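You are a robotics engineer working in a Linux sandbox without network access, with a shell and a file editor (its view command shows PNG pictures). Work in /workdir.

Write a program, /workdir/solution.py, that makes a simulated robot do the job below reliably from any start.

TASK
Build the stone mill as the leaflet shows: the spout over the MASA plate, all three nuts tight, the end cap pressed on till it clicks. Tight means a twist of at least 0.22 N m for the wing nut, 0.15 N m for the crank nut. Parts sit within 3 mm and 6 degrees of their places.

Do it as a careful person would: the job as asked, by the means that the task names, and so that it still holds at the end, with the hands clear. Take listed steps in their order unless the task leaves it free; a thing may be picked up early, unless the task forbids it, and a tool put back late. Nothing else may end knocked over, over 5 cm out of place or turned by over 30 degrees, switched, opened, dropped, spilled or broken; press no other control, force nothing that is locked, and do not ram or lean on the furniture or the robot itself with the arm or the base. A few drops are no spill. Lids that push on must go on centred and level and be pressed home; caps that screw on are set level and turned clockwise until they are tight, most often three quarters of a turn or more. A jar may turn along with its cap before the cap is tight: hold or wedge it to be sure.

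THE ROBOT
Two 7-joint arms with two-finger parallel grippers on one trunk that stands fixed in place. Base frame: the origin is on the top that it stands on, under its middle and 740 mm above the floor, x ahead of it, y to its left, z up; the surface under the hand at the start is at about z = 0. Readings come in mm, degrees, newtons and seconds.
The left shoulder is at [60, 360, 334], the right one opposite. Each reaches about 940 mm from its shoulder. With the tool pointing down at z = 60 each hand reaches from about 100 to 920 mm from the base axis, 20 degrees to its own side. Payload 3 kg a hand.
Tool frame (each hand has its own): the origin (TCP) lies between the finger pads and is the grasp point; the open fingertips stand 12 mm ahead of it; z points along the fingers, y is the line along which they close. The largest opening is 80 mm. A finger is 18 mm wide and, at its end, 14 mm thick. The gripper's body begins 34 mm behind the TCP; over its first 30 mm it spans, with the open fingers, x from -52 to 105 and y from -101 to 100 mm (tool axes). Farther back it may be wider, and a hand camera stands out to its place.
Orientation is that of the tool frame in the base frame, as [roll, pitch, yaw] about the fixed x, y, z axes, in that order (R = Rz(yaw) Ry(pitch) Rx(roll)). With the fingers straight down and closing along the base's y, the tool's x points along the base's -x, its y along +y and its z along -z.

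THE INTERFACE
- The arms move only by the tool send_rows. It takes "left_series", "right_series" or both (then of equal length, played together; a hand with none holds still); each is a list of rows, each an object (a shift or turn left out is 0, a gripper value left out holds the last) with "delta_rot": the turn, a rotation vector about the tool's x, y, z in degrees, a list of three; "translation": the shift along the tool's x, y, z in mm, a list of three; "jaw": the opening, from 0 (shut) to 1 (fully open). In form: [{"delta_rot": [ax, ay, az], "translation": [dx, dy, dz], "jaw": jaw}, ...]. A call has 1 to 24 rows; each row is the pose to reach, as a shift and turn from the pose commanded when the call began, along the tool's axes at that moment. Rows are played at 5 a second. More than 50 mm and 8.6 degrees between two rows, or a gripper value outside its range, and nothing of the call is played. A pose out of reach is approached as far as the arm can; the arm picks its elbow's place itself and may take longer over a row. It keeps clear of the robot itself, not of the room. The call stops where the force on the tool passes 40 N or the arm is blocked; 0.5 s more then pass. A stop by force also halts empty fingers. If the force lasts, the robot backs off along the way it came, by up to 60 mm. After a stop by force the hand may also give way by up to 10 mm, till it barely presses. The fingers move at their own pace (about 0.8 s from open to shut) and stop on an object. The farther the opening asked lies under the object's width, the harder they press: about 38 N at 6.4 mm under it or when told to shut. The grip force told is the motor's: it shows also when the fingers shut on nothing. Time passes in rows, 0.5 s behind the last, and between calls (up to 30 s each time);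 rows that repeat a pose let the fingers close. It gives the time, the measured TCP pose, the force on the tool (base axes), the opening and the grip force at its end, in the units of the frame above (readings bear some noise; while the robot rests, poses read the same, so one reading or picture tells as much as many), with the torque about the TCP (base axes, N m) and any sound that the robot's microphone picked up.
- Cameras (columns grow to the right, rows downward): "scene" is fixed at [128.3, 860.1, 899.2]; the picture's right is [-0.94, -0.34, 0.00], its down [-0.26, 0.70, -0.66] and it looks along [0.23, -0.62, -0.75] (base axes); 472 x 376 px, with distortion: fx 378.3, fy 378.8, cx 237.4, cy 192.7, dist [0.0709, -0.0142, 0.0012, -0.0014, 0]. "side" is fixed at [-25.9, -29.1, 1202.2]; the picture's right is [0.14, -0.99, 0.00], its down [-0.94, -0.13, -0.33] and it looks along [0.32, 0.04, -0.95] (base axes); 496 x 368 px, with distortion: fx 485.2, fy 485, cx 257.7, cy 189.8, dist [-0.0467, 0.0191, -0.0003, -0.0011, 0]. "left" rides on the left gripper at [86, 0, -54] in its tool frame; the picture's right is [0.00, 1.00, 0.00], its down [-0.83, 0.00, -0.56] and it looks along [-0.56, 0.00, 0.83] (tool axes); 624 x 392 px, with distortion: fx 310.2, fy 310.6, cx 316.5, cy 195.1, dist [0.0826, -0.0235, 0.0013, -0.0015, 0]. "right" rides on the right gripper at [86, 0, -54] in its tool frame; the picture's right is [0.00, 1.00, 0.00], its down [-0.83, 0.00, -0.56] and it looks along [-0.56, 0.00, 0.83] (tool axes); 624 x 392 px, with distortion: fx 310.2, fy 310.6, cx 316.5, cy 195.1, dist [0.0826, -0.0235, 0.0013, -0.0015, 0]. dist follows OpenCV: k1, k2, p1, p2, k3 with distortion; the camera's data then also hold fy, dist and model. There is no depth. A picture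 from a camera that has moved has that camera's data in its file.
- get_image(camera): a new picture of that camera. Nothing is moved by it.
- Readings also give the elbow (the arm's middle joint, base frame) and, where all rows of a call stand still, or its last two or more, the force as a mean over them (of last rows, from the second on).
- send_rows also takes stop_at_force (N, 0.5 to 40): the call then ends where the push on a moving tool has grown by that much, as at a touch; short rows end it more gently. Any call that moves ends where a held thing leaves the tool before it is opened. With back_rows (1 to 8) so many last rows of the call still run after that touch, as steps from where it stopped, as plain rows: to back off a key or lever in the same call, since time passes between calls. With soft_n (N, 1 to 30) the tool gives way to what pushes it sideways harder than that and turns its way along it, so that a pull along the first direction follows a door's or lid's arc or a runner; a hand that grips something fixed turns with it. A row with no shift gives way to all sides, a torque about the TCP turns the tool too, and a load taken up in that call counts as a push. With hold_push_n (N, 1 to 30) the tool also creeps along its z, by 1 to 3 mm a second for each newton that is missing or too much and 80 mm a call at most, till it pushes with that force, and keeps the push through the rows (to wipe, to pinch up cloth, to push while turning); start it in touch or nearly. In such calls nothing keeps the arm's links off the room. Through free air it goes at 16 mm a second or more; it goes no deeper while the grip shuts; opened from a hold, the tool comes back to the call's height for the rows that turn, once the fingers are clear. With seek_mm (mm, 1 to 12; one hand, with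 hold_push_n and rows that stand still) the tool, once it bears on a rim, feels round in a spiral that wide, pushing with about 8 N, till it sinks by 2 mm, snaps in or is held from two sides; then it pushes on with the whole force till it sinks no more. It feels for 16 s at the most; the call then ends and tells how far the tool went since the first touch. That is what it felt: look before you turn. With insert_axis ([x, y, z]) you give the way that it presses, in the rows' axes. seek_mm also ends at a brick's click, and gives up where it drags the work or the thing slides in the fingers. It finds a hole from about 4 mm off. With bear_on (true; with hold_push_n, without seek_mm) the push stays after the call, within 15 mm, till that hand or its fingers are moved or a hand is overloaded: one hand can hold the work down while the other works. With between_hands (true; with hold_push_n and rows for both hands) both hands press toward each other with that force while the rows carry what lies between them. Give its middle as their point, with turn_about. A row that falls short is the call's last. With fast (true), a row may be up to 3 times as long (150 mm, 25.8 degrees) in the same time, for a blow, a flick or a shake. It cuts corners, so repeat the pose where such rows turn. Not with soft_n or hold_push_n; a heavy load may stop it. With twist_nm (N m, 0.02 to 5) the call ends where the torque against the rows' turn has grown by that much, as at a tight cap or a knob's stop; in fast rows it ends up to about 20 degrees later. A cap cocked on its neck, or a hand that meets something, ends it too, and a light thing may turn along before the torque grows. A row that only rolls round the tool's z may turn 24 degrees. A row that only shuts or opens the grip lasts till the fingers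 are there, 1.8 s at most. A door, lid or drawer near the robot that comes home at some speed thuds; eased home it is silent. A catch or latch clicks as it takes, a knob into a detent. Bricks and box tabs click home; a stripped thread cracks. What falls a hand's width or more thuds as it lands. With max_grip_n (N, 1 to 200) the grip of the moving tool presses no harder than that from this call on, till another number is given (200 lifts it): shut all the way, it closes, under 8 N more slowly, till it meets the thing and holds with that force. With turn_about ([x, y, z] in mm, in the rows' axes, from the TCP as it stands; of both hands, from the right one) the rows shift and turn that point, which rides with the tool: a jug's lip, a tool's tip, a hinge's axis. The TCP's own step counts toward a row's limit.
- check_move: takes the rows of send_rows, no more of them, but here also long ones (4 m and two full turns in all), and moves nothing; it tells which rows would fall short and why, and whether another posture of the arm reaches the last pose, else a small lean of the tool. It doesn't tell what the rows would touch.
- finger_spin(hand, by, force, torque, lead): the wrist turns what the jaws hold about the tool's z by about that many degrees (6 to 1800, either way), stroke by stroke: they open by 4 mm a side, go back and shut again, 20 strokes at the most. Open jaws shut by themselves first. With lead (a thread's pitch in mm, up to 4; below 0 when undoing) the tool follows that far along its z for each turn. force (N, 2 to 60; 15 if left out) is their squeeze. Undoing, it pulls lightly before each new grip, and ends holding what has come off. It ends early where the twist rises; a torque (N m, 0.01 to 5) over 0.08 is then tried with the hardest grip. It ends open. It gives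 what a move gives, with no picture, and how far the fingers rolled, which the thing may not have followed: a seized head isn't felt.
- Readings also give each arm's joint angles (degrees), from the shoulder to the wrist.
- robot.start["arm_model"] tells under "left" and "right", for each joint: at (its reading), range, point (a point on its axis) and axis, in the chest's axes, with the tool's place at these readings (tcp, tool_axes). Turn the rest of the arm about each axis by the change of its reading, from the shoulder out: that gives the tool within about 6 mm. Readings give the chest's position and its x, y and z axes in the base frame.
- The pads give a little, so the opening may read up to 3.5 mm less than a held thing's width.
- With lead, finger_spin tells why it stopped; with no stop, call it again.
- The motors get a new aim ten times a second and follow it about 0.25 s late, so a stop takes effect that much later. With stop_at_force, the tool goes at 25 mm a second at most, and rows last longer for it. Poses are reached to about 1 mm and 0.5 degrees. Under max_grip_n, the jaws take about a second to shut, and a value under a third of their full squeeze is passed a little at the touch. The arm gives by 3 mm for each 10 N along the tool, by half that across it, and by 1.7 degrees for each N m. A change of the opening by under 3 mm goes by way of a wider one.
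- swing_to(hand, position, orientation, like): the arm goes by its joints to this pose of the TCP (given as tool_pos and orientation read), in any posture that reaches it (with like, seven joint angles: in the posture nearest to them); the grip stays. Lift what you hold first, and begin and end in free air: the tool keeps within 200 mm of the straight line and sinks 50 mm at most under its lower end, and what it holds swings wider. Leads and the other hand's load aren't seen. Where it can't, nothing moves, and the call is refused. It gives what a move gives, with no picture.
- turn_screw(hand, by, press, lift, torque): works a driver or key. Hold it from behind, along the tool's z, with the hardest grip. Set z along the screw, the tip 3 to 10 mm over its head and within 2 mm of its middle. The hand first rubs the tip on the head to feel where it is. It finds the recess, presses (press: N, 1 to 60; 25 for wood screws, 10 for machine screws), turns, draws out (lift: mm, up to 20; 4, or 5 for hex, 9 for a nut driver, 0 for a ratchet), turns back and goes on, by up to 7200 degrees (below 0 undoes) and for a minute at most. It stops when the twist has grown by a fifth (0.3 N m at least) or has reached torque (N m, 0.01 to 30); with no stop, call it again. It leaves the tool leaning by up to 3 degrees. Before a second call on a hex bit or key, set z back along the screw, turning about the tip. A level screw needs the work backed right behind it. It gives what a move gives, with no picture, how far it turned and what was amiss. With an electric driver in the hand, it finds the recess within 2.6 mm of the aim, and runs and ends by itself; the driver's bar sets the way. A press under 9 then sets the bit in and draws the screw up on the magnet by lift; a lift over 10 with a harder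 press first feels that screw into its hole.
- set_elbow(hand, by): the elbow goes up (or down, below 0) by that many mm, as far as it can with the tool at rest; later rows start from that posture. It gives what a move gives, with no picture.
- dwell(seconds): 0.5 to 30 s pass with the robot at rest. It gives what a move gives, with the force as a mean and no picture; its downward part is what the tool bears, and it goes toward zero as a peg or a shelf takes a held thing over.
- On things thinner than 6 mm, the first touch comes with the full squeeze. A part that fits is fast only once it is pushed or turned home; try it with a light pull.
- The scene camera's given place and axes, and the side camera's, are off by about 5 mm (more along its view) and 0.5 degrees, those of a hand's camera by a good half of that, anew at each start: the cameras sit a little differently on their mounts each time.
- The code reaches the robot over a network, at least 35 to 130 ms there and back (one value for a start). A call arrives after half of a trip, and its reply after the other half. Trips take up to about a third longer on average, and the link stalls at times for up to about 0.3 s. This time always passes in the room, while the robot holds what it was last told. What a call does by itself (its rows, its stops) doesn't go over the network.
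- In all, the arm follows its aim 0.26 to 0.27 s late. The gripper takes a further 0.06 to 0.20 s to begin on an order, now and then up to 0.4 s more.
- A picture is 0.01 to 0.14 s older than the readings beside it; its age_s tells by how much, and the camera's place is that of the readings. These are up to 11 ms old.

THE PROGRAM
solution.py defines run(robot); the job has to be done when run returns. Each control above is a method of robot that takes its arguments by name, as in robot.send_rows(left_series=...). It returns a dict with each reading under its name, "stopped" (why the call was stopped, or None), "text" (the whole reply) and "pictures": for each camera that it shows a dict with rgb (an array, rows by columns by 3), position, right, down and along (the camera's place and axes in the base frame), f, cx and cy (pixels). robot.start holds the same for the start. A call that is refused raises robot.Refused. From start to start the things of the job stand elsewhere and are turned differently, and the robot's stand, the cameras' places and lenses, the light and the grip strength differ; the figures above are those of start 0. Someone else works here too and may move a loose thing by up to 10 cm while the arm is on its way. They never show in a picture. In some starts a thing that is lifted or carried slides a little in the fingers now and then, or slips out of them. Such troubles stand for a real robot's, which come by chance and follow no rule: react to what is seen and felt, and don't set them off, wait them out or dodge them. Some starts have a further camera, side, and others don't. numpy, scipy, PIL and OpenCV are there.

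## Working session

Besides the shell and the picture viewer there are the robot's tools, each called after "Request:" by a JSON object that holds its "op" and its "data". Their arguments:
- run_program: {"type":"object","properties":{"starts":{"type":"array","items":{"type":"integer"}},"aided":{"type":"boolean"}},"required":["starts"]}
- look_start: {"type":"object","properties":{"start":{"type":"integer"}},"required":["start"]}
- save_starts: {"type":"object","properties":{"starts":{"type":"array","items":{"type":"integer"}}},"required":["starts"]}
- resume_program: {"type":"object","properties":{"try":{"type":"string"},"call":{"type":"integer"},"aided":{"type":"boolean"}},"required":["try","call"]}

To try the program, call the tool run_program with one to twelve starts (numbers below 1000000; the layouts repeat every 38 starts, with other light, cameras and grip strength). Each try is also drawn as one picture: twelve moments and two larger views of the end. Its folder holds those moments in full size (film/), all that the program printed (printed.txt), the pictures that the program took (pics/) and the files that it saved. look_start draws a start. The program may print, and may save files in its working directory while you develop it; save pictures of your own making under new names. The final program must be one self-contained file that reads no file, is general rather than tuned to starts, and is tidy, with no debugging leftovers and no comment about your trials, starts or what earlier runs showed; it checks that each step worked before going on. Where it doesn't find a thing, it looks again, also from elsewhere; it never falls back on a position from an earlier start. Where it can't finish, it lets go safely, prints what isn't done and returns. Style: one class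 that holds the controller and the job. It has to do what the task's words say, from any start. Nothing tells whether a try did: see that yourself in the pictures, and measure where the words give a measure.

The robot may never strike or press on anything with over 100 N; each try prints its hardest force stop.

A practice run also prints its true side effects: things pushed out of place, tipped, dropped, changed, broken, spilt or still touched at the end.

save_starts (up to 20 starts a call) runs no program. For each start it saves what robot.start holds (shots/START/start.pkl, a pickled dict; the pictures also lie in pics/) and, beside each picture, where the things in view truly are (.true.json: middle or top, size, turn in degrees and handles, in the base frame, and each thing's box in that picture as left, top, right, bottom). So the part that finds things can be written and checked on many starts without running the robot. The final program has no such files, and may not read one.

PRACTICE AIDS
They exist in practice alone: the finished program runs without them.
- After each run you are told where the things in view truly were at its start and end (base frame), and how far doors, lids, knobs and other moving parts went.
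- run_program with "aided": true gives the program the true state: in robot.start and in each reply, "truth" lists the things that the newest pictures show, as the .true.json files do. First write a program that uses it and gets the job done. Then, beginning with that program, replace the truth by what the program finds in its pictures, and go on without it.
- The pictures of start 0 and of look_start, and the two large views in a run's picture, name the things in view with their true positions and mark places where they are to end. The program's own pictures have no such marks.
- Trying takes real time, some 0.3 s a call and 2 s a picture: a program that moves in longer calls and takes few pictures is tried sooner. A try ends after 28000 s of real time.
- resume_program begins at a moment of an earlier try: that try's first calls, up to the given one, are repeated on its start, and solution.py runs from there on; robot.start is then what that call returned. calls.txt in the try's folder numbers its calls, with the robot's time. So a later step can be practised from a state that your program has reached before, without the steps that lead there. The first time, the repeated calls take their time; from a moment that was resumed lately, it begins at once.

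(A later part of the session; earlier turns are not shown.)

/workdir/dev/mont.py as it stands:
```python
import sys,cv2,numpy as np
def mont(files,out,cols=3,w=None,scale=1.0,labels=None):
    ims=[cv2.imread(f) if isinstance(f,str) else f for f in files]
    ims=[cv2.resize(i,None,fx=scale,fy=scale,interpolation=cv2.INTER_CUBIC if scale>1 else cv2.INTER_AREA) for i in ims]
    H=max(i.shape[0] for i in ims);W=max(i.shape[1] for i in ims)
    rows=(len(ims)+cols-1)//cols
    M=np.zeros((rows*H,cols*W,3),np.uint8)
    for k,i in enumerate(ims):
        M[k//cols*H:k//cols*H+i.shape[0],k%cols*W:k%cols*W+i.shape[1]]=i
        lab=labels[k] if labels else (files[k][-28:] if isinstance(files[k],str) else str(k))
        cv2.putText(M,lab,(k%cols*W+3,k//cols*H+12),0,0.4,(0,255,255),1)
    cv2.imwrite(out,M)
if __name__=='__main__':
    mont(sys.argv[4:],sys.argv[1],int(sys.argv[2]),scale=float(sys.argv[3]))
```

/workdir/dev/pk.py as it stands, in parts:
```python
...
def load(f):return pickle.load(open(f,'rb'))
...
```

```bash
cd /workdir; cat src/d_vision.py
```

```text
# ---------------------------------------------------------------- pictures and edges

FINGER = solid(loft([(-36, 20, 9, 12, 0), (-24, 18, 9, 11.5, 0), (-6, 7.5, 8.5, 10, 0), (12, 7, 8, 9.5, 0)]))
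OPPONENT = np.array([[0.3, 0.5, 0.2], [0.9, -0.9, 0.0], [0.4, 0.4, -0.8]], np.float32)


def make_view(picture, opening):
    """A picture with its lens, and the camera's pose as it is told."""
    told = shift(*picture["position"])
    told[:3, :3] = Rotation.from_matrix(np.c_[picture["right"], picture["down"], picture["along"]]).as_matrix()
    rgb = np.ascontiguousarray(picture["rgb"][..., :3])
    return Record(rgb=rgb, told=told, camera=told, tool=told @ inv(MOUNT), opening=opening, tints=None,
                  tones=cv2.GaussianBlur(rgb.astype(np.float32) @ OPPONENT.T, (0, 0), 0.6),
                  focal=np.array([picture["f"], picture.get("fy", picture["f"])], float),
                  centre=np.array([picture["cx"], picture["cy"]], float),
                  lens=np.array(picture.get("dist", np.zeros(5)), float))


def project(view, points):
    """Pixels of points given in the camera's frame."""
    flat = np.clip(points[..., :2] / np.maximum(points[..., 2:], 1), -1.6, 1.6)
    x, y = flat[..., 0], flat[..., 1]
    k1, k2, p1, p2, k3 = view.lens
    r = np.minimum(x * x + y * y, 2)
    gain = 1 + r * (k1 + r * (k2 + r * k3))
    bent = np.stack([x * gain + 2 * p1 * x * y + p2 * (r + 2 * x * x),
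                     y * gain + 2 * p2 * x * y + p1 * (r + 2 * y * y)], -1)
    return bent * view.focal + view.centre


def pixels_of(view, points):
    return project(view, apply(inv(view.camera), points))


def rays_of(view, pixels):
    matrix = np.array([[view.focal[0], 0, view.centre[0]], [0, view.focal[1], view.centre[1]], [0, 0, 1]])
    flat = cv2.undistortPoints(np.asarray(pixels, float).reshape(-1, 1, 2), matrix, view.lens)[:, 0]
    return np.c_[flat, np.ones(len(flat))] @ view.camera[:3, :3].T


def on_level(view, pixels, height):
    """Where the pixels' rays meet the level plane at this height."""
    rays, eye = rays_of(view, pixels), view.camera[:3, 3]
    return eye + rays * ((height - eye[2]) / np.minimum(rays[:, 2:], -1e-3))


def table_points(view):
    """Where each pixel's ray meets the level of the table top."""
    height, width = view.rgb.shape[:2]
    pixels = np.stack(np.meshgrid(np.arange(1.5, width, 4), np.arange(1.5, height, 4)), -1)
    return cv2.resize(on_level(view, pixels, 0).reshape(*pixels.shape[:2], 3), (width, height))


def in_picture(view, pixels, border=3):
    size = np.array(view.rgb.shape[1::-1])
    return ((pixels > border) & (pixels < size - 1 - border)).all(-1)


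def sample(image, pixels):
    """The image's values at pixels (n, m, 2)."""
    maps = pixels.astype(np.float32)
    return cv2.remap(image, maps[..., 0], maps[..., 1], cv2.INTER_LINEAR, borderMode=cv2.BORDER_REPLICATE)


def finger_bodies(tool, opening):
    return [(FINGER, tool @ turn(z=angle) @ shift(opening / 2)) for angle in (90, -90)]


def outline(piece, section, spacing):
    """Points round one section of a loft, with their tangents."""
    z, x, hx, hy, r = section
    if hx == hy == 0:
        angle = np.linspace(0, 2 * np.pi, max(12, int(2 * np.pi * r / spacing)), endpoint=False) + 0.05
        c, s = np.cos(angle), np.sin(angle)
        return np.c_[x + r * c, piece.y + r * s, 0 * c + z], np.c_[-s, c, 0 * c]
    sides = [line((x - hx, piece.y + k * (hy + r), z), (x + hx, piece.y + k * (hy + r), z), spacing) for k in (-1, 1)]
    sides += [line((x + k * (hx + r), piece.y - hy, z), (x + k * (hx + r), piece.y + hy, z), spacing) for k in (-1, 1)]
    return tuple(np.vstack(part) for part in zip(*sides))


def line(start, end, spacing):
    start, end = np.array(start, float), np.array(end, float)
    count = max(1, int(round(norm(end - start) / spacing)))
    shares = (np.arange(count)[:, None] + 0.5) / count
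    return start + shares * (end - start), np.tile(unit(end - start), (count, 1))


def creases(shape):
    """The shape's sharp edges: points, tangents, the normals of both faces and the inner angle."""
    if shape.edges is None:
        pieces = []
        for piece in shape.lofts:
            spacing = np.clip(piece.sections[:, 2:].max() / 8, 1.2, 5)
            pieces += [outline(piece, section, spacing) for section in piece.sections]
            if not piece.sections[:, 4].any():
                for a, b in product((-1, 1), repeat=2):
                    corners = [(x + a * hx, piece.y + b * hy, z) for z, x, hx, hy, _ in piece.sections]
                    pieces += [line(p, q, spacing) for p, q in zip(corners, corners[1:])]
        points, tangents = (np.vstack(part) for part in zip(*pieces))
        across = unit(np.cross(tangents, (0.31, 0.57, 0.76)))
        basis = np.stack([across, np.cross(tangents, across)], 1)

        def direction(angle):
            return np.stack([np.cos(angle), np.sin(angle)], -1) @ basis

        angles = np.arange(60) * np.pi / 30
        inside = distance(shape, points[:, None] + 0.25 * direction(angles[None])) < 0
        begins = inside & ~np.roll(inside, 1, 1)
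        first, span = angles[begins.argmax(1)] - np.pi / 60, inside.mean(1) * 2 * np.pi
        normals = direction(np.c_[first - np.pi / 2, first + span + np.pi / 2])
        keep = (begins.sum(1) == 1) & (np.abs(span - np.pi) > 0.15)
        shape.edges = points[keep], tangents[keep], normals[keep], np.degrees(span[keep])
    return shape.edges


def contours(shape, eye):
    """Points, tangents and normals where the round sides turn away from the eye."""
    found = [np.zeros((3, 0, 3))]
    for piece in shape.lofts:
        if piece.hole or piece.sections[:, 2:4].any():
            continue
        for (z0, x, _, _, r0), (z1, _, _, _, r1) in zip(piece.sections, piece.sections[1:]):
            z, r = line((z0, r0, 0), (z1, r1, 0), np.clip((z1 - z0) / 14, 1.2, 4))[0].T[:2]
            slope, dx, dy = (r1 - r0) / (z1 - z0), eye[0] - x, eye[1] - piece.y
            cosine = (r0 + slope * (eye[2] - z0)) / max(np.hypot(dx, dy), 1e-6)
            for side in (-1, 1) * bool(abs(cosine) < 1):
                angle = np.arctan2(dy, dx) + side * np.arccos(cosine)
                c, s, ones = np.cos(angle), np.sin(angle), np.ones((len(z), 1))
                found.append(np.array([np.c_[x + r * c, piece.y + r * s, z], ones * unit(np.array([slope * c, slope * s, 1])),
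                                       ones * unit(np.array([c, s, -slope]))]))
    points, tangents, normals = np.concatenate(found, 1)
    keep = distance(shape, points + 0.2 * normals) > 0.05
    keep &= distance(shape, points - 0.2 * normals) < 0
    return points[keep], tangents[keep], normals[keep]


def unhidden(points, eye, bodies):
    """Which points the eye sees past the bodies."""
    rays, ranges = unit(eye - points), norm(eye - points, axis=1)
    clear = np.ones(len(points), bool)
    for shape, pose in bodies:
        origin, ray = (points - pose[:3, 3]) @ pose[:3, :3], rays @ pose[:3, :3]
        ends = (np.array([shape.low, shape.high])[:, None] - origin) / np.where(np.abs(ray) < 1e-9, 1e-9, ray)
        gone, last = np.maximum(ends.min(0).max(1), 0.6), np.minimum(ends.max(0).min(1), ranges)
        for _ in range(40):
            going = np.flatnonzero(clear & (gone < last))
            if not len(going):
                break
            gap = distance(shape, origin[going] + gone[going, None] * ray[going])
            clear[going[gap < 0]] = False
            gone[going] += np.maximum(gap, 1.2)
    return clear


def seen_edges(view, shape, seen_as, others=()):
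    """Points, tangents and weights of the edges that show of a shape at this pose in the camera's frame."""
    eye = inv(seen_as)[:3, 3]
    points, tangents, normals, inner = creases(shape)
    facing = (normals * unit(eye - points)[:, None]).sum(-1) > 0.03
    sharpness = np.clip((np.abs(inner - 180) - 25) / 65, 0, 1)
    weights = np.where(inner < 180, np.where(facing.all(1), 0.7 * sharpness, facing.any(1)),
                       0.3 * sharpness * facing.all(1))
    weights = weights * np.where(points[:, 2] < shape.low[2] + 0.1, 0.5, 1)
    more_points, more_tangents, more_normals = contours(shape, eye)
    outward = np.vstack([unit(normals.sum(1)), more_normals])
    points, tangents = np.vstack([points, more_points]), np.vstack([tangents, more_tangents])
    weights = np.r_[weights, np.ones(len(more_points))]
    weights *= np.minimum(1.3 * norm(np.cross(tangents, unit(eye - points)), axis=1), 1)
    keep = (weights > 0.1) & in_picture(view, project(view, apply(seen_as, points)))
    back = inv(view.camera @ seen_as)
    bodies = [(shape, np.eye(4))] + [(other, back @ pose) for other, pose in others]
    keep[keep] = unhidden(points[keep] + 0.3 * outward[keep], eye, bodies)
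    return points[keep], tangents[keep], weights[keep]


def edge_pixels(view, points, tangents, seen_as):
    """Pixels of edge points and the unit normals of the edges in the picture."""
    pixels = project(view, apply(seen_as, points))
    along = unit(project(view, apply(seen_as, points + 0.1 * tangents)) - pixels)
    return pixels, along[..., ::-1] * (1, -1)


def edge_profiles(view, pixels, normals, reach):
    """Offsets along the normals, and how strong an edge of that direction lies at each."""
    offsets = np.arange(-reach - 1, reach + 1.01, 0.5)
    spots = pixels[:, None] + offsets[:, None] * normals[:, None]
    before, middle, after = (sample(view.tones, spots + k * normals[:, None, ::-1] * (1, -1)) for k in (-1, 0, 1))
    tones = (before + middle + after) / 3
    level = ndimage.uniform_filter1d(tones[..., 0], 9, axis=1)[:, 1:-1] + 25
    across = norm(tones[:, 2:] - tones[:, :-2], axis=2)
    return offsets[1:-1], np.maximum(across - 0.25 * norm(after - before, axis=2)[:, 1:-1], 0) / level


def edge_merits(view, pixels, normals, reach):
    """Offsets along the normals, how surely an edge lies at each (0 to 1), and the profiles that tell so."""
    offsets, strength = edge_profiles(view, pixels, normals, reach)
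    left, middle, right = strength[:, :-2], strength[:, 1:-1], strength[:, 2:]
    merit = middle ** 2 / (middle ** 2 + 0.04 ** 2) * (middle >= left) * (middle > right)
    return offsets[1:-1], merit, (left, middle, right)


def nearest_edges(view, pixels, normals, reach):
    """For each pixel the offset of the likeliest edge within reach, and its strength from 0 to 1."""
    offsets, merit, profiles = edge_merits(view, pixels, normals, reach)
    best = (merit * (profiles[1] + 0.1) ** 0.3 * np.exp(-(offsets / (0.8 * reach)) ** 2)).argmax(1)
    a, b, c, merit = (values[np.arange(len(best)), best] for values in (*profiles, merit))
    return offsets[best] + 0.25 * np.clip((c - a) / np.maximum(2 * b - a - c, 1e-6), -1, 1), merit


def search_edges(sights, seen_as, spread):
    """The values, anywhere within the spread, that lay the most edges onto edges: a narrowing random search."""
    random, skip = np.random.default_rng(0), sum(len(sight[1]) for sight in sights) // 400 + 1
    sights = [(view, *(part[::skip] for part in edges)) for view, *edges in sights]
    poses = [seen_as(0.01 * step) for step in np.vstack([0 * spread, np.diag(spread)])]
    lines = [edge_pixels(view, points, tangents, pose) for (view, points, tangents, _), pose in zip(sights, poses[0])]
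    slopes = np.hstack([[100 * ((project(sight[0], apply(moved[k], sight[1])) - pixels) * normals).sum(1) for moved in poses[1:]]
                        for k, (sight, (pixels, normals)) in enumerate(zip(sights, lines))]).astype(np.float32)
    reach = int(np.clip(2.5 * np.percentile(norm(slopes, axis=0), 80), 3, 40))
    merits = [edge_merits(sight[0], *line, reach) for sight, line in zip(sights, lines)]
    merit = np.vstack([m * np.minimum(profiles[1] / 0.25, 1) ** 0.3 for _, m, profiles in merits])
    weights, middle = np.concatenate([sight[3] for sight in sights]), merit.shape[1] // 2
    shape = np.linalg.eigh(slopes * weights @ slopes.T / weights.sum())
    best, step = np.zeros((1, len(spread))), 1e3
    for blur in np.geomspace(max(reach / 9, 1.2), 0.8, 4):
        bell = np.exp(-(np.arange(-int(4 * blur), int(4 * blur) + 1) / (2 * blur)) ** 2)
        near = np.exp(ndimage.grey_dilation(np.log(merit + 1e-3), structure=np.log(bell)[None], mode="constant", cval=-7))
        near = np.pad(near * weights[:, None] / weights.sum(), ((0, 0), (1, 1)))
        sizes = np.minimum(1.1, step / np.sqrt(np.maximum(shape[0], 1e-9)))
        trials = np.vstack([best, best[random.integers(len(best), size=1500)]
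                            + random.normal(size=(1500, len(spread))) * sizes @ shape[1].T])
        cells = np.clip(2 * (trials.astype(np.float32) @ slopes) + middle + 1.5, 0, near.shape[1] - 1).astype(np.int32)
        scores = near.ravel()[cells + near.shape[1] * np.arange(len(near))].sum(1) - (trials ** 2).sum(1) / 100
        best, step = trials[np.argsort(-scores)[:20]], 0.7 * blur
    return best[0] * spread


def fit_edges(sights, seen_as, spread, reaches, start=0.0):
    """Finds the values that lay edges best onto pictures.

    sights holds (view, edge points, tangents, weights); seen_as(values) gives each sight's pose in its
    camera's frame. The values are expected within spread of zero. Returns them with the
    share of each sight's edges that is borne out.
    """
    spread = np.array(spread, float)
    values = np.zeros(len(spread)) + start
    used = [k for k, sight in enumerate(sights) if len(sight[1])]

    def match(reach):
        poses = seen_as(values)
        for k in used:
            view, points, tangents, weights = sights[k]
            pixels, normals = edge_pixels(view, points, tangents, poses[k])
            offsets, merit = nearest_edges(view, pixels, normals, reach)
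            yield k, pixels + offsets[:, None] * normals, normals, weights * merit, offsets

    for reach in np.repeat(reaches, 2) if used else ():
        matches = list(match(reach))

        def misses(trial):
            poses = seen_as(trial)
            return np.concatenate([((project(sights[k][0], apply(poses[k], sights[k][1])) - found) * normals).sum(1)
                                   for k, found, normals, _, _ in matches])

        trust = np.concatenate([m[3] for m in matches])
        miss = misses(values)
        slopes = np.array([misses(values + 0.01 * step) - miss for step in np.eye(len(values))]).T / 0.01
        change = np.zeros(len(values))
        for _ in range(5):
            weight = 0.25 * trust / (1 + ((miss + slopes @ change) / (0.3 * reach)) ** 2) ** 2
            change = -np.linalg.solve(slopes.T @ (weight[:, None] * slopes) + np.diag(spread ** -2.0),
                                      slopes.T @ (weight * miss) + values / spread ** 2)
        values = values + change
    support = np.zeros(len(sights))
    for k, _, _, trust, offsets in match(2):
        support[k] = (trust * np.exp(-(offsets / 0.9) ** 2)).sum() / (sights[k][3].sum() + 1)
    return values, support


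def viewpoint(target, away, elevation=90.0, bearing=0.0):
    """The tool pose whose camera looks at the target from so far away, facing along the bearing."""
    facing = turn(z=bearing) @ turn(y=elevation - 55.77) @ DOWN @ MOUNT
    facing[:3, 3] = np.array(target) - away * facing[:3, 2]
    return facing @ inv(MOUNT)
```

```bash
cd /workdir; cat src/e_find.py; cat runs/016_start26/printed.txt | tail -20
```

```text
# ---------------------------------------------------------------- colours, and finding things by them

GREY, RED, BRASS, HANDLE, BOARD = (-0.21, 0.34), (0.55, 0.26), (0.05, -0.5), (0.14, -0.17), (0.11, 0.14)
GLARE = (-0.24, 0.15)
CELL = 2.0
ON_TABLE = (3, 3, 0.01, 0.01, 0.01, 5)
SNUG = (0.5, 0.3, 0.5, 0.5, 0.7, 0.7)


def tints_of(view):
    """Each pixel's redness, blueness and lightness, as logarithms, compared with the table top."""
    if view.tints is None:
        red, green, blue = cv2.split(np.log(cv2.GaussianBlur(view.rgb.astype(np.float32), (0, 0), 0.7) + 4))
        tints = np.dstack([red - green, blue - green, green])
        table = np.array([0.27, -0.45, 5.0], np.float32)
        for tolerance in (0.2, 0.1, 0.06):
            wooden = tints[(np.abs(tints[..., :2] - table[:2]) < tolerance).all(2)]
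            if len(wooden) > 3000:
                table = np.median(wooden, 0)
        view.tints = tints - table
    return view.tints


def share_of(tints, colours):
    """How much of one of the colours there is in each tint, from 0 (bare table) to 1."""
    shares = []
    for a, b in colours:
        along = (tints[..., 0] * a + tints[..., 1] * b) / (a * a + b * b)
        beside = (tints[..., 0] * b - tints[..., 1] * a) / (a * a + b * b) / np.maximum(along, 0.7)
        share = np.clip(1.5 * along - 0.25, 0, 1) * np.exp(-(beside / 0.55) ** 4)
        shares.append(np.clip(tints[..., 2] / 0.12 - 1, 0, 1) * (tints[..., 0] < -0.08) if (a, b) == GLARE else share)
    return np.max(shares, 0)


def bare_table(view):
    tints = tints_of(view)
    return (np.abs(tints[..., 0] - 0.01) < 0.065) & (np.abs(tints[..., 1] + 0.02) < 0.13) & (tints[..., 2] > -0.8)


def covered(view, bodies, margin=2):
    """The pixels behind the bodies, holes and all."""
    mask = np.zeros(view.rgb.shape[:2], np.uint8)
    for shape, pose in bodies:
        for piece in (p for p in shape.lofts if not p.hole):
            rings = [apply(inv(view.camera) @ pose, outline(piece, section, 8)[0]) for section in piece.sections]
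            for points in map(np.vstack, zip(rings, rings[1:])):
                points = np.linspace(points, points.mean(0), 4)[:3].reshape(-1, 3)
                if (points[:, 2] > 10).any():
                    cv2.fillConvexPoly(mask, cv2.convexHull(project(view, points[points[:, 2] > 10]).astype(np.int32)), 1)
    return cv2.dilate(mask, np.ones((2 * margin + 1,) * 2, np.uint8)) > 0


def table_grid(xs, ys, cell=CELL):
    return np.stack(np.meshgrid(np.arange(*xs, cell), np.arange(*ys, cell), [0.0], indexing="ij"), -1)[:, :, 0]


def level_map(views, images, grid, height):
    """The mean of the views' images, laid onto a level plane, and how well each cell was seen."""
    total, weights = 0, 1e-6
    for view, image in zip(views, images):
        local = apply(inv(view.camera), grid + (0, 0, height))
        pixels = project(view, local)
        weight = in_picture(view, pixels) * (local[..., 2] > 30) * sample(view.open.astype(np.float32), pixels)
        weight = weight * (abs(view.camera[2, 3] - height) / norm(local, axis=-1)) ** 6
        total, weights = total + weight * sample(image.astype(np.float32), pixels), weights + weight
    return (total / weights).astype(np.float32), weights


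def footprint(shape, rest):
    """A filter for level maps that answers to the shape's outline from above, as it rests on the table."""
    corners = apply(rest, list(product(*zip(shape.low, shape.high))))
    half = CELL * np.ceil(norm(corners[:, :2], axis=1).max() / CELL + 5)
    grid = table_grid((-half, half + 1), (-half, half + 1))
    inside = np.any([distance(shape, apply(inv(rest), grid + (0, 0, z))) < 0.5
                     for z in np.arange(1, corners[:, 2].max(), 4)], 0)
    away = ndimage.distance_transform_edt(~inside)
    around = (away > 1) & (away < 5)
    return (inside / inside.sum() - around / around.sum()).astype(np.float32)


def likely_places(evidence, grid, shape, rest, period, count, allowed=True):
    """The poses at which the shape's footprint matches a level map best."""
    kernel = footprint(shape, rest)
    middle = (len(kernel) - 1) / 2
    yaws = np.arange(0, max(period, 1), np.clip(300 / middle, 4, 20))
    best, best_yaw = np.full(evidence.shape, -1, np.float32), np.zeros(evidence.shape, np.float32)
    for yaw in yaws:
        turned = cv2.warpAffine(kernel, cv2.getRotationMatrix2D((middle, middle), yaw, 1), kernel.shape)
        answer = cv2.filter2D(evidence, -1, turned, borderType=cv2.BORDER_CONSTANT)
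        best_yaw[answer > best] = yaw
        best = np.maximum(best, answer)
    peaks = np.argwhere((best == ndimage.maximum_filter(best, 9)) & (best > 0.1) & allowed)
    peaks = peaks[np.argsort(-best[tuple(peaks.T)])[:count]]
    return [shift(*grid[i, j]) @ turn(z=best_yaw[i, j]) @ rest for i, j in peaks]


def overlap(views, shape, pose, colours):
    """How well the shape's silhouette and the colours' patches agree, from 0 to 1."""
    both, either = 0.0, 1e-6
    for view in views:
        corners = apply(inv(view.camera) @ pose, list(product(*zip(shape.low, shape.high))))
        if corners[:, 2].min() < 20:
            continue
        low, high = project(view, corners).min(0) - 5, project(view, corners).max(0) + 5
        pixels = np.stack(np.meshgrid(*np.linspace(low, high, 36).T), -1).reshape(-1, 2)
        usable = in_picture(view, pixels) & (sample(view.open.astype(np.float32), pixels[None])[0] > 0.5)
        if usable.sum() < 100:
            continue
        inside = np.zeros(len(pixels), bool)
        inside[usable] = ~unhidden(on_level(view, pixels[usable], -1), view.camera[:3, 3], [(shape, pose)])
        near = usable & ndimage.binary_dilation(inside.reshape(36, 36), iterations=5).ravel()
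        if near.any():
            shares = share_of(sample(tints_of(view), pixels[near][None])[0], colours)
            both, either = both + np.minimum(shares, inside[near]).sum(), either + np.maximum(shares, inside[near]).sum()
    return both / (either + 20)


def fit_pose(views, shape, pose, spread, others=(), pivot=None, searches=2):
    """The pose near the given one that fits the edges in the views best, and the share of edges borne out.

    spread tells how far it may shift and turn along the axes of the pivot, a level frame if left out.
    """
    frame, spread = shift(*pose[:3, 3]) if pivot is None else pivot, np.array(spread, float)
    before, after, values = np.array([inv(view.camera) @ frame for view in views]), inv(frame) @ pose, np.zeros(6)
    for stage in range(searches + 1):
        sights = [(view, *seen_edges(view, shape, ahead @ twist(values) @ after, finger_bodies(view.tool, view.opening) + list(others)))
                  for view, ahead in zip(views, before)]
        shown = [k for k, sight in enumerate(sights) if len(sight[1]) > 5]
        if not shown:
            return pose, 0.0
        sights = [sights[k] for k in shown]
        if stage < searches:
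            values = values + search_edges(sights, lambda six: before[shown] @ twist(values + six) @ after, spread / 2 ** stage)
    values, support = fit_edges(sights, lambda six: before[shown] @ twist(six) @ after, spread, (2.5, 1.5), values)
    return frame @ twist(values) @ after, np.average(support, weights=[sight[3].sum() for sight in sights])


def pad_edges(opening):
    """Points, tangents and weights of the outline of both dark finger pads, in the tool's frame."""
    corners = [(9, 0, 9.1), (9, 9, 9.1), (9, 9, -6), (9, 8, -6), (-9, 8, -6), (-9, 0, -6), (-9, 0, 1)]
    lines = [line(*ends, 0.7) for k, ends in enumerate(zip(corners, corners[1:])) if k != 2]
    points, tangents = (np.vstack([part[1:-1] for part in parts]) for parts in zip(*lines))
    points[:, 1] += opening / 2
    mirror = np.array([1, -1, 1])
    return np.vstack([points, points * mirror]), np.vstack([tangents, tangents * -mirror]), np.ones(2 * len(points))


def pad_view(views):
    """One camera's views merged into a view in which only its own fingers stay sharp."""
    merged = Record(**vars(views[0]))
    merged.tones = np.mean([view.tones for view in views], 0)
    return merged


def rough_mount(view):
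    """The camera's shift on its mount, to a millimetre, from where the dark pads lie in its picture."""
    points, tangents, _ = pad_edges(view.opening)
    shifts = np.array(list(product(np.arange(-8, 8.1, 0.5), np.arange(-8, 8.1, 0.5), range(-12, 13))))
    local, normals = apply(inv(MOUNT), points), edge_pixels(view, points, tangents, inv(MOUNT))[1]
    light, contrasts = np.log(view.tones[..., 0] + 10), []
    for some in np.array_split(shifts, 10):
        pixels = project(view, local - some[:, None])
        contrasts.append(np.clip(sample(light, pixels + 2 * normals) - sample(light, pixels - 2 * normals), -0.5, 0.5).mean(1))
    return shift(*shifts[np.abs(np.concatenate(contrasts)).argmax()])


def not_bare(views, points):
    """Which points have no bare table behind them in any of the views, and whether two views saw them."""
    solid_there, seen = np.ones(points.shape[:-1], bool), np.zeros(points.shape[:-1], int)
    for view in views:
        local = apply(inv(view.camera), points)
        pixels = project(view, local)
        inside = in_picture(view, pixels) & (local[..., 2] > 30)
        solid_there &= ~(inside & (sample(view.bare, pixels) > 0.5))
        seen += inside & (sample(view.open.astype(np.float32), pixels) > 0.5)
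    return solid_there, seen > 1


def large_patches(views, grid):
    """The cells in or by patches that are too large for a small part, and in which no view shows the table top."""
    for view in views:
        view.bare = cv2.erode((bare_table(view) & view.open).astype(np.float32), np.ones((3, 3)))
    hidden = not_bare(views, grid + (0, 0, 4))[0].astype(np.uint8)
    large = cv2.morphologyEx(hidden, cv2.MORPH_OPEN, cv2.getStructuringElement(cv2.MORPH_ELLIPSE, (23, 23)))
    return cv2.dilate(large, np.ones((5, 5), np.uint8)) > 0


def best_views(views, point, count):
    """The views that show the point, nearest first."""
    showing = []
    for view in views:
        local = apply(inv(view.camera), [point])
        pixel = project(view, local)
        if local[0, 2] > 30 and in_picture(view, pixel, 8)[0] and view.open[int(pixel[0, 1]), int(pixel[0, 0])]:
            showing.append((norm(local), view))
    return [view for _, view in sorted(showing, key=lambda pair: pair[0])[:count]]
```

```bash
cd /workdir; grep -h "seek" runs/01[1-4]*/log.txt | sed 's/head pan tilt: \[[^]]*\]//' | cut -c1-520 | head -24
```

```text
  #150 358.6 send_ r n4 [0. 0. 0.][0. 0. 0.] {'hold_push_n': 10, 'seek_mm': 3, 'insert_axis': [-0.01883424776076203, 0.031444921549473204, 0.9993280182302667]} -> [274.1, 77.2, 44.4] [179.5, 0.4, -125.8] F[-1.5, 2.6, 5.6] M[-0.18, 0.08, 0.11] o2.6 g23.5  right joints allow a turn about the tool's z of: [150.0, -260.0] the right tool went since the first touch: [-1.0, -3.5, -0.9]
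  #152 370.5 send_ r n4 [0. 0. 0.][0. 0. 0.] {'hold_push_n': 10, 'seek_mm': 3, 'insert_axis': [0.0021155823762739573, -0.0034465761441528305, 0.9999918226786111]} -> [276.1, 80.3, 43.9] [-179.8, -0.6, -128.1] F[0.7, 0.1, -1.1] M[0.02, 0.01, 0.01] o2.5 g24.1 stopped in row 4 (right hand): it sank and bears again, or is held from two sides; the commanded pose is now the measured one right joints allow a turn about the tool's z of: [150.0, -260.0] the right tool went since the first touch: [1.9, 3.1, -0.1] stopped in 
  #154 388.6 send_ r n4 [0. 0. 0.][0. 0. 0.] {'hold_push_n': 10, 'seek_mm': 3, 'insert_axis': [-0.00835869131561722, 0.008768225406667952, 0.999926622559229]} -> [274.4, 77.5, 43.2] [-179.3, -1.1, -125.3] F[-8.9, -0.5, 6.9] M[0.17, -0.03, -0.32] o2.6 g24.3  right joints allow a turn about the tool's z of: [150.0, -260.0] the right tool went since the first touch: [-1.3, -2.9, -0.5]
  #156 406.7 send_ r n4 [0. 0. 0.][0. 0. 0.] {'hold_push_n': 10, 'seek_mm': 3, 'insert_axis': [-0.01883034600238065, 0.012254719178605452, 0.9997475881077599]} -> [273.2, 76.5, 42.7] [-179.2, 1.2, -124.1] F[-11.7, 5.3, 4.8] M[0.18, 0.02, -0.34] o2.6 g24.4  right joints allow a turn about the tool's z of: [150.0, -260.0] the right tool went since the first touch: [-1.3, -1.1, -0.6]
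  #197 461.6 send_ l n4 [0. 0. 0.][0. 0. 0.] {'hold_push_n': 10, 'seek_mm': 3, 'insert_axis': [-0.20351488754701305, 0.0002072433974203875, 0.9790718296411665]} -> [297.9, 31.1, 50.6] [177.5, -10.6, 90.4] F[-0.8, -2.1, -5.3] M[-0.04, 0.22, -0.03] o37.7 g24.2 stopped in row 4 (left hand): it sank and bears again, or is held from two sides; the commanded pose is now the measured one left joints allow a turn about the tool's z of: [220.0, -190.0] the left tool went since the first touch: [-0.8, 3.4, -11.1] stopped in 
  #199 467.6 send_ l n4 [0. 0. 0.][0. 0. 0.] {'hold_push_n': 10, 'seek_mm': 3, 'insert_axis': [-0.19321535300505013, -0.03574028382332864, 0.9805052062459239]} -> [299.9, 30.9, 50.0] [179.1, -11.0, 90.0] F[-0.2, -1.6, -5.6] M[-0.03, 0.21, -0.04] o37.7 g23.5 stopped in row 4 (left hand): it sank and bears again, or is held from two sides; the commanded pose is now the measured one left joints allow a turn about the tool's z of: [220.0, -190.0] the left tool went since the first touch: [1.3, 0.1, -0.1] stopped in row
  #241 536.7 send_ l n4 [0. 0. 0.][0. 0. 0.] {'hold_push_n': 10, 'seek_mm': 3, 'insert_axis': [0.7486085753013675, 0.023189589781896634, 0.6626065528735773]} -> [344.3, 27.9, 130.8] [-177.1, 57.1, -2.6] F[0.7, 0.8, -0.1] M[0.0, 0.09, -0.01] o11.6 g24.0 stopped in row 4 (left hand): it sank and bears again, or is held from two sides; the commanded pose is now the measured one left joints allow a turn about the tool's z of: [110.0, -290.0] the left tool went since the first touch: [-2.0, -0.4, -53.3] stopped in row 4
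  #279 612.5 send_ r n4 [0. 0. 0.][0. 0. 0.] {'hold_push_n': 10, 'seek_mm': 3, 'insert_axis': [-0.6874352499452766, -0.001013765289640578, 0.7262449651547427]} -> [339.1, 30.2, 110.6] [179.8, -43.3, 173.6] F[-0.1, 2.1, 0.5] M[0.04, 0.02, 0.0] o51.1 g22.6  right joints allow a turn about the tool's z of: [90.0, -300.0] the right tool went since the first touch: [2.7, 0.0, 0.1]
  #281 630.8 send_ r n4 [0. 0. 0.][0. 0. 0.] {'hold_push_n': 10, 'seek_mm': 3, 'insert_axis': [-0.68489977017096, 0.0027982328959503737, 0.7286319199104764]} -> [339.7, 27.0, 110.5] [-179.9, -43.3, 173.0] F[2.5, -0.2, 3.5] M[0.07, 0.0, 0.0] o51.1 g22.9  right joints allow a turn about the tool's z of: [90.0, -300.0] the right tool went since the first touch: [0.0, -2.8, 0.0]
  #283 648.9 send_ r n4 [0. 0. 0.][0. 0. 0.] {'hold_push_n': 10, 'seek_mm': 3, 'insert_axis': [-0.6848947405036235, -0.0022825624367974755, 0.7286384455538952]} -> [339.2, 23.2, 110.3] [179.8, -43.5, 174.7] F[1.8, -0.5, 1.1] M[0.01, -0.07, 0.08] o51.1 g22.6  right joints allow a turn about the tool's z of: [90.0, -300.0] the right tool went since the first touch: [0.4, -2.9, 0.0]
  #285 667.0 send_ r n4 [0. 0. 0.][0. 0. 0.] {'hold_push_n': 10, 'seek_mm': 3, 'insert_axis': [-0.6874327545863446, -0.0035457908287113457, 0.7262393787789467]} -> [341.3, 24.0, 110.4] [-179.8, -43.4, 174.6] F[-3.0, 0.6, 4.2] M[0.1, -0.11, 0.06] o51.1 g23.1  right joints allow a turn about the tool's z of: [90.0, -300.0] the right tool went since the first touch: [2.4, 1.0, 0.0]
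```

```bash
cd /workdir; ls shots | head -3; python3 - <<'E'
import json,glob
f=sorted(glob.glob('/workdir/shots/1/**/*.true.json',recursive=True));print(f)
d=json.load(open(f[0]))
for t in (d if isinstance(d,list) else d.get('things',d)):print(str(t)[:260])
E
```

```text
0
1
10
['/workdir/shots/1/pics/000_left.true.json', '/workdir/shots/1/pics/000_right.true.json', '/workdir/shots/1/pics/000_scene.true.json', '/workdir/shots/1/pics/000_side.true.json']
{'name': 'masa trough', 'centre': [271.0, 383.0, 12.0], 'size': [158.0, 187.0, 24.0], 'yaw': 66.0, 'tilt': 0, 'foot_top_z': [0.0, 24.0]}
{'name': 'bed stone', 'centre': [554.0, 335.0, 15.0], 'size': [109.0, 109.0, 30.0], 'yaw': 154.0, 'tilt': 0, 'foot_top_z': [0.0, 30.0], 'box': [290, 73, 386, 171]}
{'name': 'mill spindle', 'centre': [210.0, 45.0, 6.0], 'size': [12.0, 12.0, 190.0], 'yaw': 95.0, 'tilt': 90, 'foot_top_z': [0.0, 12.0]}
{'name': 'runner stone', 'centre': [450.0, -271.0, 22.0], 'size': [108.0, 108.0, 44.0], 'yaw': -108.0, 'tilt': 0, 'foot_top_z': [0.0, 44.0]}
{'name': 'feed worm', 'centre': [400.0, 226.0, 25.0], 'size': [26.0, 26.0, 50.0], 'yaw': -128.0, 'tilt': 0, 'foot_top_z': [0.0, 50.0]}
{'name': 'corn hopper', 'centre': [293.0, -200.0, 27.0], 'size': [116.0, 116.0, 54.0], 'yaw': 174.0, 'tilt': 0, 'foot_top_z': [0.0, 54.0]}
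{'name': 'mill bridge', 'centre': [568.0, -404.0, 6.0], 'size': [252.0, 41.0, 12.0], 'yaw': 85.0, 'tilt': 0, 'foot_top_z': [0.0, 12.0]}
{'name': 'bearing bush', 'centre': [119.0, -163.0, 11.0], 'size': [27.0, 28.0, 22.0], 'yaw': -79.0, 'tilt': 0, 'foot_top_z': [0.0, 22.0]}
{'name': 'mill crank', 'centre': [197.0, -157.0, 37.0], 'size': [98.0, 23.0, 74.0], 'yaw': -87.0, 'tilt': 0, 'foot_top_z': [0.0, 74.0]}
{'name': 'crank grip', 'centre': [423.0, 402.0, 28.0], 'size': [26.0, 26.0, 55.0], 'yaw': -129.0, 'tilt': 0, 'foot_top_z': [0.0, 55.0], 'box': [399, -4, 438, 10]}
{'name': 'wing nut', 'centre': [137.0, 46.0, 11.0], 'size': [36.0, 17.0, 21.0], 'yaw': 134.0, 'tilt': 0, 'foot_top_z': [0.0, 21.0]}
{'name': 'wing nut', 'centre': [279.0, 220.0, 11.0], 'size': [36.0, 17.0, 21.0], 'yaw': -118.0, 'tilt': 0, 'foot_top_z': [0.0, 21.0]}
{'name': 'crank nut', 'centre': [123.0, -8.0, 8.0], 'size': [25.0, 25.0, 16.0], 'yaw': -14.0, 'tilt': 0, 'foot_top_z': [0.0, 16.0]}
{'name': 'end cap', 'centre': [189.0, 197.0, 8.0], 'size': [19.0, 19.0, 16.0], 'yaw': -177.0, 'tilt': 0, 'foot_top_z': [0.0, 16.0]}
{'name': 'stone mill leaflet', 'centre': [589.0, 26.0, 133.0], 'size': [420.0, 193.0, 265.0], 'yaw': -90.0, 'tilt': 0, 'foot_top_z': [0.0, 265.0], 'box': [-16, 61, 264, 396]}
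```

```bash
cd /workdir/dev; cat ov.py; ls ../runs/016_start10/v*trough*
```

```text
from dv import *
def shapeof(n):return KINDS[n if n in KINDS else n.split(' ',1)[1]].shape
def show(v,names=None,size=500,full=False,pad=14):
    items=[]
    for h,l in v.load.items():
        if l and h==v.hand:items.append((l[0],shapeof(l[0]),v.tool@l[1]))
    held=[l[0] for l in v.load.values() if l]
    for n,(P,s) in v.world.items():
        if P is not None and n not in held and (s or (names and n in names)):items.append((n,shapeof(n),P))
    items.append(('base',BASE,v.base))
    if names:items.sort(key=lambda i:i[0] not in names)
    if full:
        im=cv2.resize(np.ascontiguousarray(v.rgb[::-1,::-1,::-1]),None,fx=size/624,fy=size/624,interpolation=cv2.INTER_AREA if size<624 else cv2.INTER_CUBIC)
        cv2.putText(im,v.name[:28],(3,12),0,.42,(255,0,0),1);return im
    return overlay(v,[i[1:] for i in items],size,label=v.name[:30],pad=pad)
def V(run,n):return loadv(glob.glob(f'/workdir/runs/{run}/v{n:03d}_*.pkl')[0])
if __name__=='__main__':
    run=sys.argv[1];ims=[]
    full='full' in sys.argv;size=next((int(a[2:]) for a in sys.argv if a.startswith('s=')),500);cols=next((int(a[2:]) for a in sys.argv if a.startswith('c=')),3)
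    for a in sys.argv[2:]:
        if a[0].isdigit():
            n,*names=a.split(':');ims.append(show(V(run,int(n)),names,size,full))
    mont(ims,'/workdir/v/a.png',cols)
../runs/016_start10/v051_trough-pick.pkl
../runs/016_start10/v056_trough-pick.pkl
../runs/016_start10/v058_trough-trough.pkl
../runs/016_start10/v060_trough-trough.pkl
../runs/016_start10/v062_trough-trough.pkl
../runs/016_start10/v068_trough-seat.pkl
../runs/016_start10/v070_trough-seat.pkl
```

```bash
cd /workdir/dev; export OMP_NUM_THREADS=1 OPENBLAS_NUM_THREADS=1; python3 ov.py 016_start10 56 62 68 70 s=700 c=2
```

```text
(no output)
```

View /workdir/v/a.png

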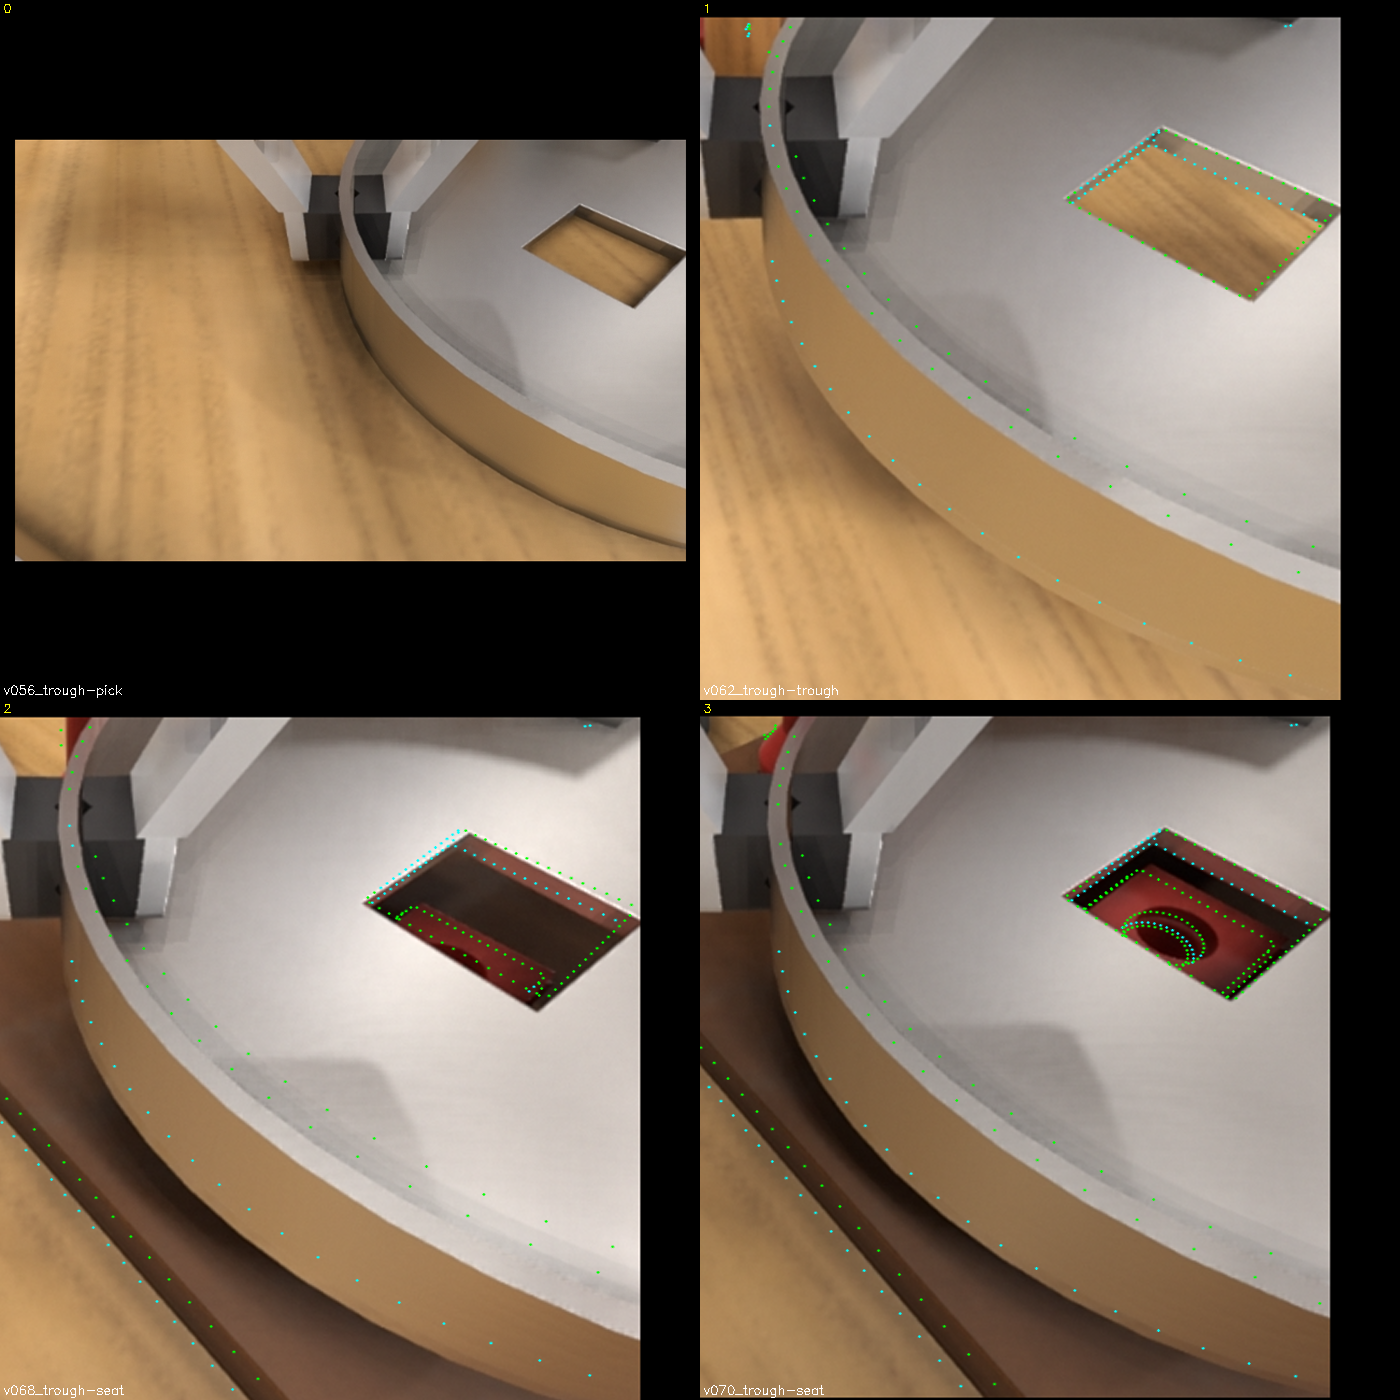

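```bash
cd /workdir/dev; grep -h -A1 "^CAL" ../runs/016*/log.txt | cut -c1-250; cat dv.py; python3 -c "
import pickle,numpy as np
w=pickle.load(open('worlds.pkl','rb'))
for s in (1,6,10,26):print(s,w[s]['base'][:2,3])"; python3 ov.py 016_start10 4 6 8 12 14 16 s=600 c=3 2>&1 | tail -1; ls ../runs/016_start10/v0[01]*
```

```text
CAL [335.   29.6] -0.02328395456296154 [array([-0. ,  0.4,  3.3,  0.2, -0.2, -0.3]), array([ 0.4,  2.5, -4.8,  0.3,  0.1, -0. ])]
CHECKPOINT cheat 20
--
CAL [ 385.3 -120. ] 0.045241697426138726 [array([ 0.3,  2. , -3.5,  0.2,  0.2,  0. ]), array([-2.9,  3.8, -5.2,  0.2, -0. , -0.2])]
CHECKPOINT cheat 17
--
CAL [384.4 379.4] 0.03433457653949894 [array([ 2.8,  1. ,  2. ,  0.7, -0.1, -0.2]), array([-0.6, -0.6,  1. ,  0.2,  0.1, -0.1])]
CHECKPOINT cheat 19
--
CAL [335.   29.5] -0.008558355777839474 [array([ 1.8,  3.8,  0.9,  0.2, -0.2,  0.2]), array([ 2.5,  1.1,  1.2, -0.2,  0. ,  0.1])]
CHECKPOINT cheat 20
import sys;sys.path.insert(0,'/workdir/dev')
from mill import *
import mill,pickle,glob,time
from mont import mont
np.set_printoptions(precision=2,suppress=True,linewidth=170)
CAL={'left':[0.2,-0.55,-3.93,0.07,-0.1,-0.07],'right':[1.32,3.48,-2.28,0,-0.02,0.01]}
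def oldview(n,run='004_start0'):
    p,_,l=pickle.load(open(f'/workdir/runs/{run}/{n}.pkl','rb'))
    h=min(('left','right'),key=lambda h:abs(norm(np.array(l[h+'_tool_pos'])-p['position'])-102))
    v=make_view(p,l[h+'_opening']);v.camera=v.told@twist(CAL[h]);v.name=n;v.hand=h;return v
def overlay(v,items,size=420,others=None,pad=14,flip=True,label=None,box=None):
    pts=[];ws=[]
    for shape,pose in items:
        rel=inv(v.camera)@pose
        P,t,w=seen_edges(v,shape,rel,finger_bodies(v.tool,v.opening)+[o for o in items if o[1] is not pose]+(others or []))
        pts.append(project(v,apply(rel,P)));ws.append(w)
    allp=np.vstack(pts);ws=np.concatenate(ws)
    ref=pts[0] if len(pts[0]) else np.array([[0,0],[623,391]])
    if box is not None:ref=np.array(box)
    lo=ref.min(0)-pad;hi=ref.max(0)+pad;c=(lo+hi)/2;k=size/(hi-lo).max()
    s=-k if flip else k
    M=np.array([[s,0,size/2-s*c[0]],[0,s,size/2-s*c[1]]])
    im=cv2.warpAffine(np.ascontiguousarray(v.rgb[:,:,::-1]),M,(size,size),flags=cv2.INTER_CUBIC)
    for p,w in zip(allp@M[:,:2].T+M[:,2],ws):
        cv2.circle(im,(int(p[0]*16),int(p[1]*16)),12,(0,255,0) if w>.55 else (255,255,0),-1,cv2.LINE_AA,4)
    if label:cv2.putText(im,label,(3,size-6),0,.42,(255,255,255),1)
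    return im
def fitpose(vs,shape,pose,spread=(5,5,.3,.05,.05,8),reaches=(6,4,2.5,1.5)):
    for _ in range(2):
        S=[(v,*seen_edges(v,shape,inv(v.camera)@pose,finger_bodies(v.tool,v.opening))) for v in vs]
        P=lambda x:shift(*pose[:3,3]+x[:3])@turn(*x[3:6])@shift(*-pose[:3,3])@pose
        x,sup=fit_edges(S,lambda x:[inv(v.camera)@P(x) for v in vs],spread,reaches)
        pose=P(x);reaches=reaches[-2:]
    return pose,sup
def loadv(f,cal=None):
    d=pickle.load(open(f,'rb'));d['rgb']=cv2.imdecode(d['rgb'],1)
    v=Record(**d);v.tints=None;v.tones=cv2.GaussianBlur(v.rgb.astype(np.float32)@OPPONENT.T,(0,0),0.6);v.name=f.split('/')[-1][:-4]
    if cal:v.camera=v.told@twist(cal[v.hand])
    return v
def runv(run,tag='',cal=None):return [loadv(f,cal) for f in sorted(glob.glob(f'/workdir/runs/{run}*/v[0-9]*_{tag}*.pkl'))]
def side(v,c,ra,rb,k=8,g=5,a=None):
    e=v.camera[:3,3]-c;e[2]=0;e=unit(e)
    a=np.array([-e[1],e[0],0]) if a is None else np.array(a,float)
    return grid(v,c,a,(0,0,1),ra,rb,k,g)
def grid(v,o,a,b,ra,rb,k=6,g=10):
    a=np.array(a,float);b=np.array(b,float)
    i,j=np.meshgrid(ra[0]+np.arange(int((ra[1]-ra[0])*k))/k,rb[1]-np.arange(int((rb[1]-rb[0])*k))/k)
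    uv=pixels_of(v,np.array(o,float)+i[...,None]*a+j[...,None]*b).astype(np.float32)
    im=cv2.remap(np.ascontiguousarray(v.rgb[:,:,::-1]),uv[...,0],uv[...,1],cv2.INTER_CUBIC);o2=im.copy()
    for x in range(int(np.ceil(ra[0]/g))*g,ra[1],g):
        u=int(round((x-ra[0])*k));cv2.line(o2,(u,0),(u,9999),(255,255,0),1);cv2.putText(im,str(x),(u+2,24),0,.35,(255,0,0),1)
    for y in range(int(np.ceil(rb[0]/g))*g,rb[1],g):
        u=int(round((rb[1]-y)*k));cv2.line(o2,(0,u),(9999,u),(255,255,0),1);cv2.putText(im,str(y),(2,u-2),0,.35,(255,0,0),1)
    return cv2.addWeighted(im,.75,o2,.25,0)
from map import truth
TSH={'masa trough':(TROUGH,turn(z=90)@shift(14.5,0,-12)),'bed stone':(BED,shift(z=-15)),'runner stone':(RUNNER,shift(z=-22)),'feed worm':(WORM,shift(z=-25)),'corn hopper':(HOPPER,shift(z=-27)),'mill bridge':(BRIDGE,shift(z=-6)),'bearing bush':(BUSH,shift(z=-11)),'mill crank':(CRANK,turn(z=180)@shift(37.5,0,-37)),'crank grip':(GRIP,shift(z=-27.5)),'wing nut':(WING_NUT,shift(z=-10.5)),'crank nut':(CRANK_NUT,shift(z=-8)),'end cap':(CAP,shift(z=-8)),'mill spindle':(SPINDLE,turn(y=-90)@shift(z=-96))}
def tposes(s):return [(t['name'],TSH[t['name']][0],shift(*t['centre'])@turn(z=t['yaw'])@TSH[t['name']][1]) for t in truth(s) if t['name'] in TSH]
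SURV={0:'007',13:'007',**{s:'008' for s in(1,3,5,6,7,8,10,15,19,26,31,37)}}
def surv(s,tag=''):return runv(f'{SURV[s]}_start{s}/',tag) if 0 else [loadv(f) for f in sorted(glob.glob(f'/workdir/runs/{SURV[s]}_start{s}/v[0-9]*_{tag}*.pkl'))]
STAND=[(POLE,np.eye(4)),(PEDESTAL,shift(60,360)),(PEDESTAL,shift(60,-360))]
def survc(s,tag=''):
    M,P=pickle.load(open('/workdir/dev/cal.pkl','rb'))[s];vs=surv(s,tag)
    for v in vs:v.camera=v.told@M[v.hand];v.open=~covered(v,finger_bodies(v.tool,v.opening)+STAND)
    return vs,P
1 [335.  30.]
6 [335.  30.]
10 [ 385. -120.]
26 [385. 380.]
IndexError: list index out of range
../runs/016_start10/v003_-look_from_above.pkl
../runs/016_start10/v005_-look_from_above.pkl
../runs/016_start10/v007_-look_from_above.pkl
../runs/016_start10/v013_-look_from_above.pkl
../runs/016_start10/v015_-look_from_above.pkl
../runs/016_start10/v017_-look_from_above.pkl
```

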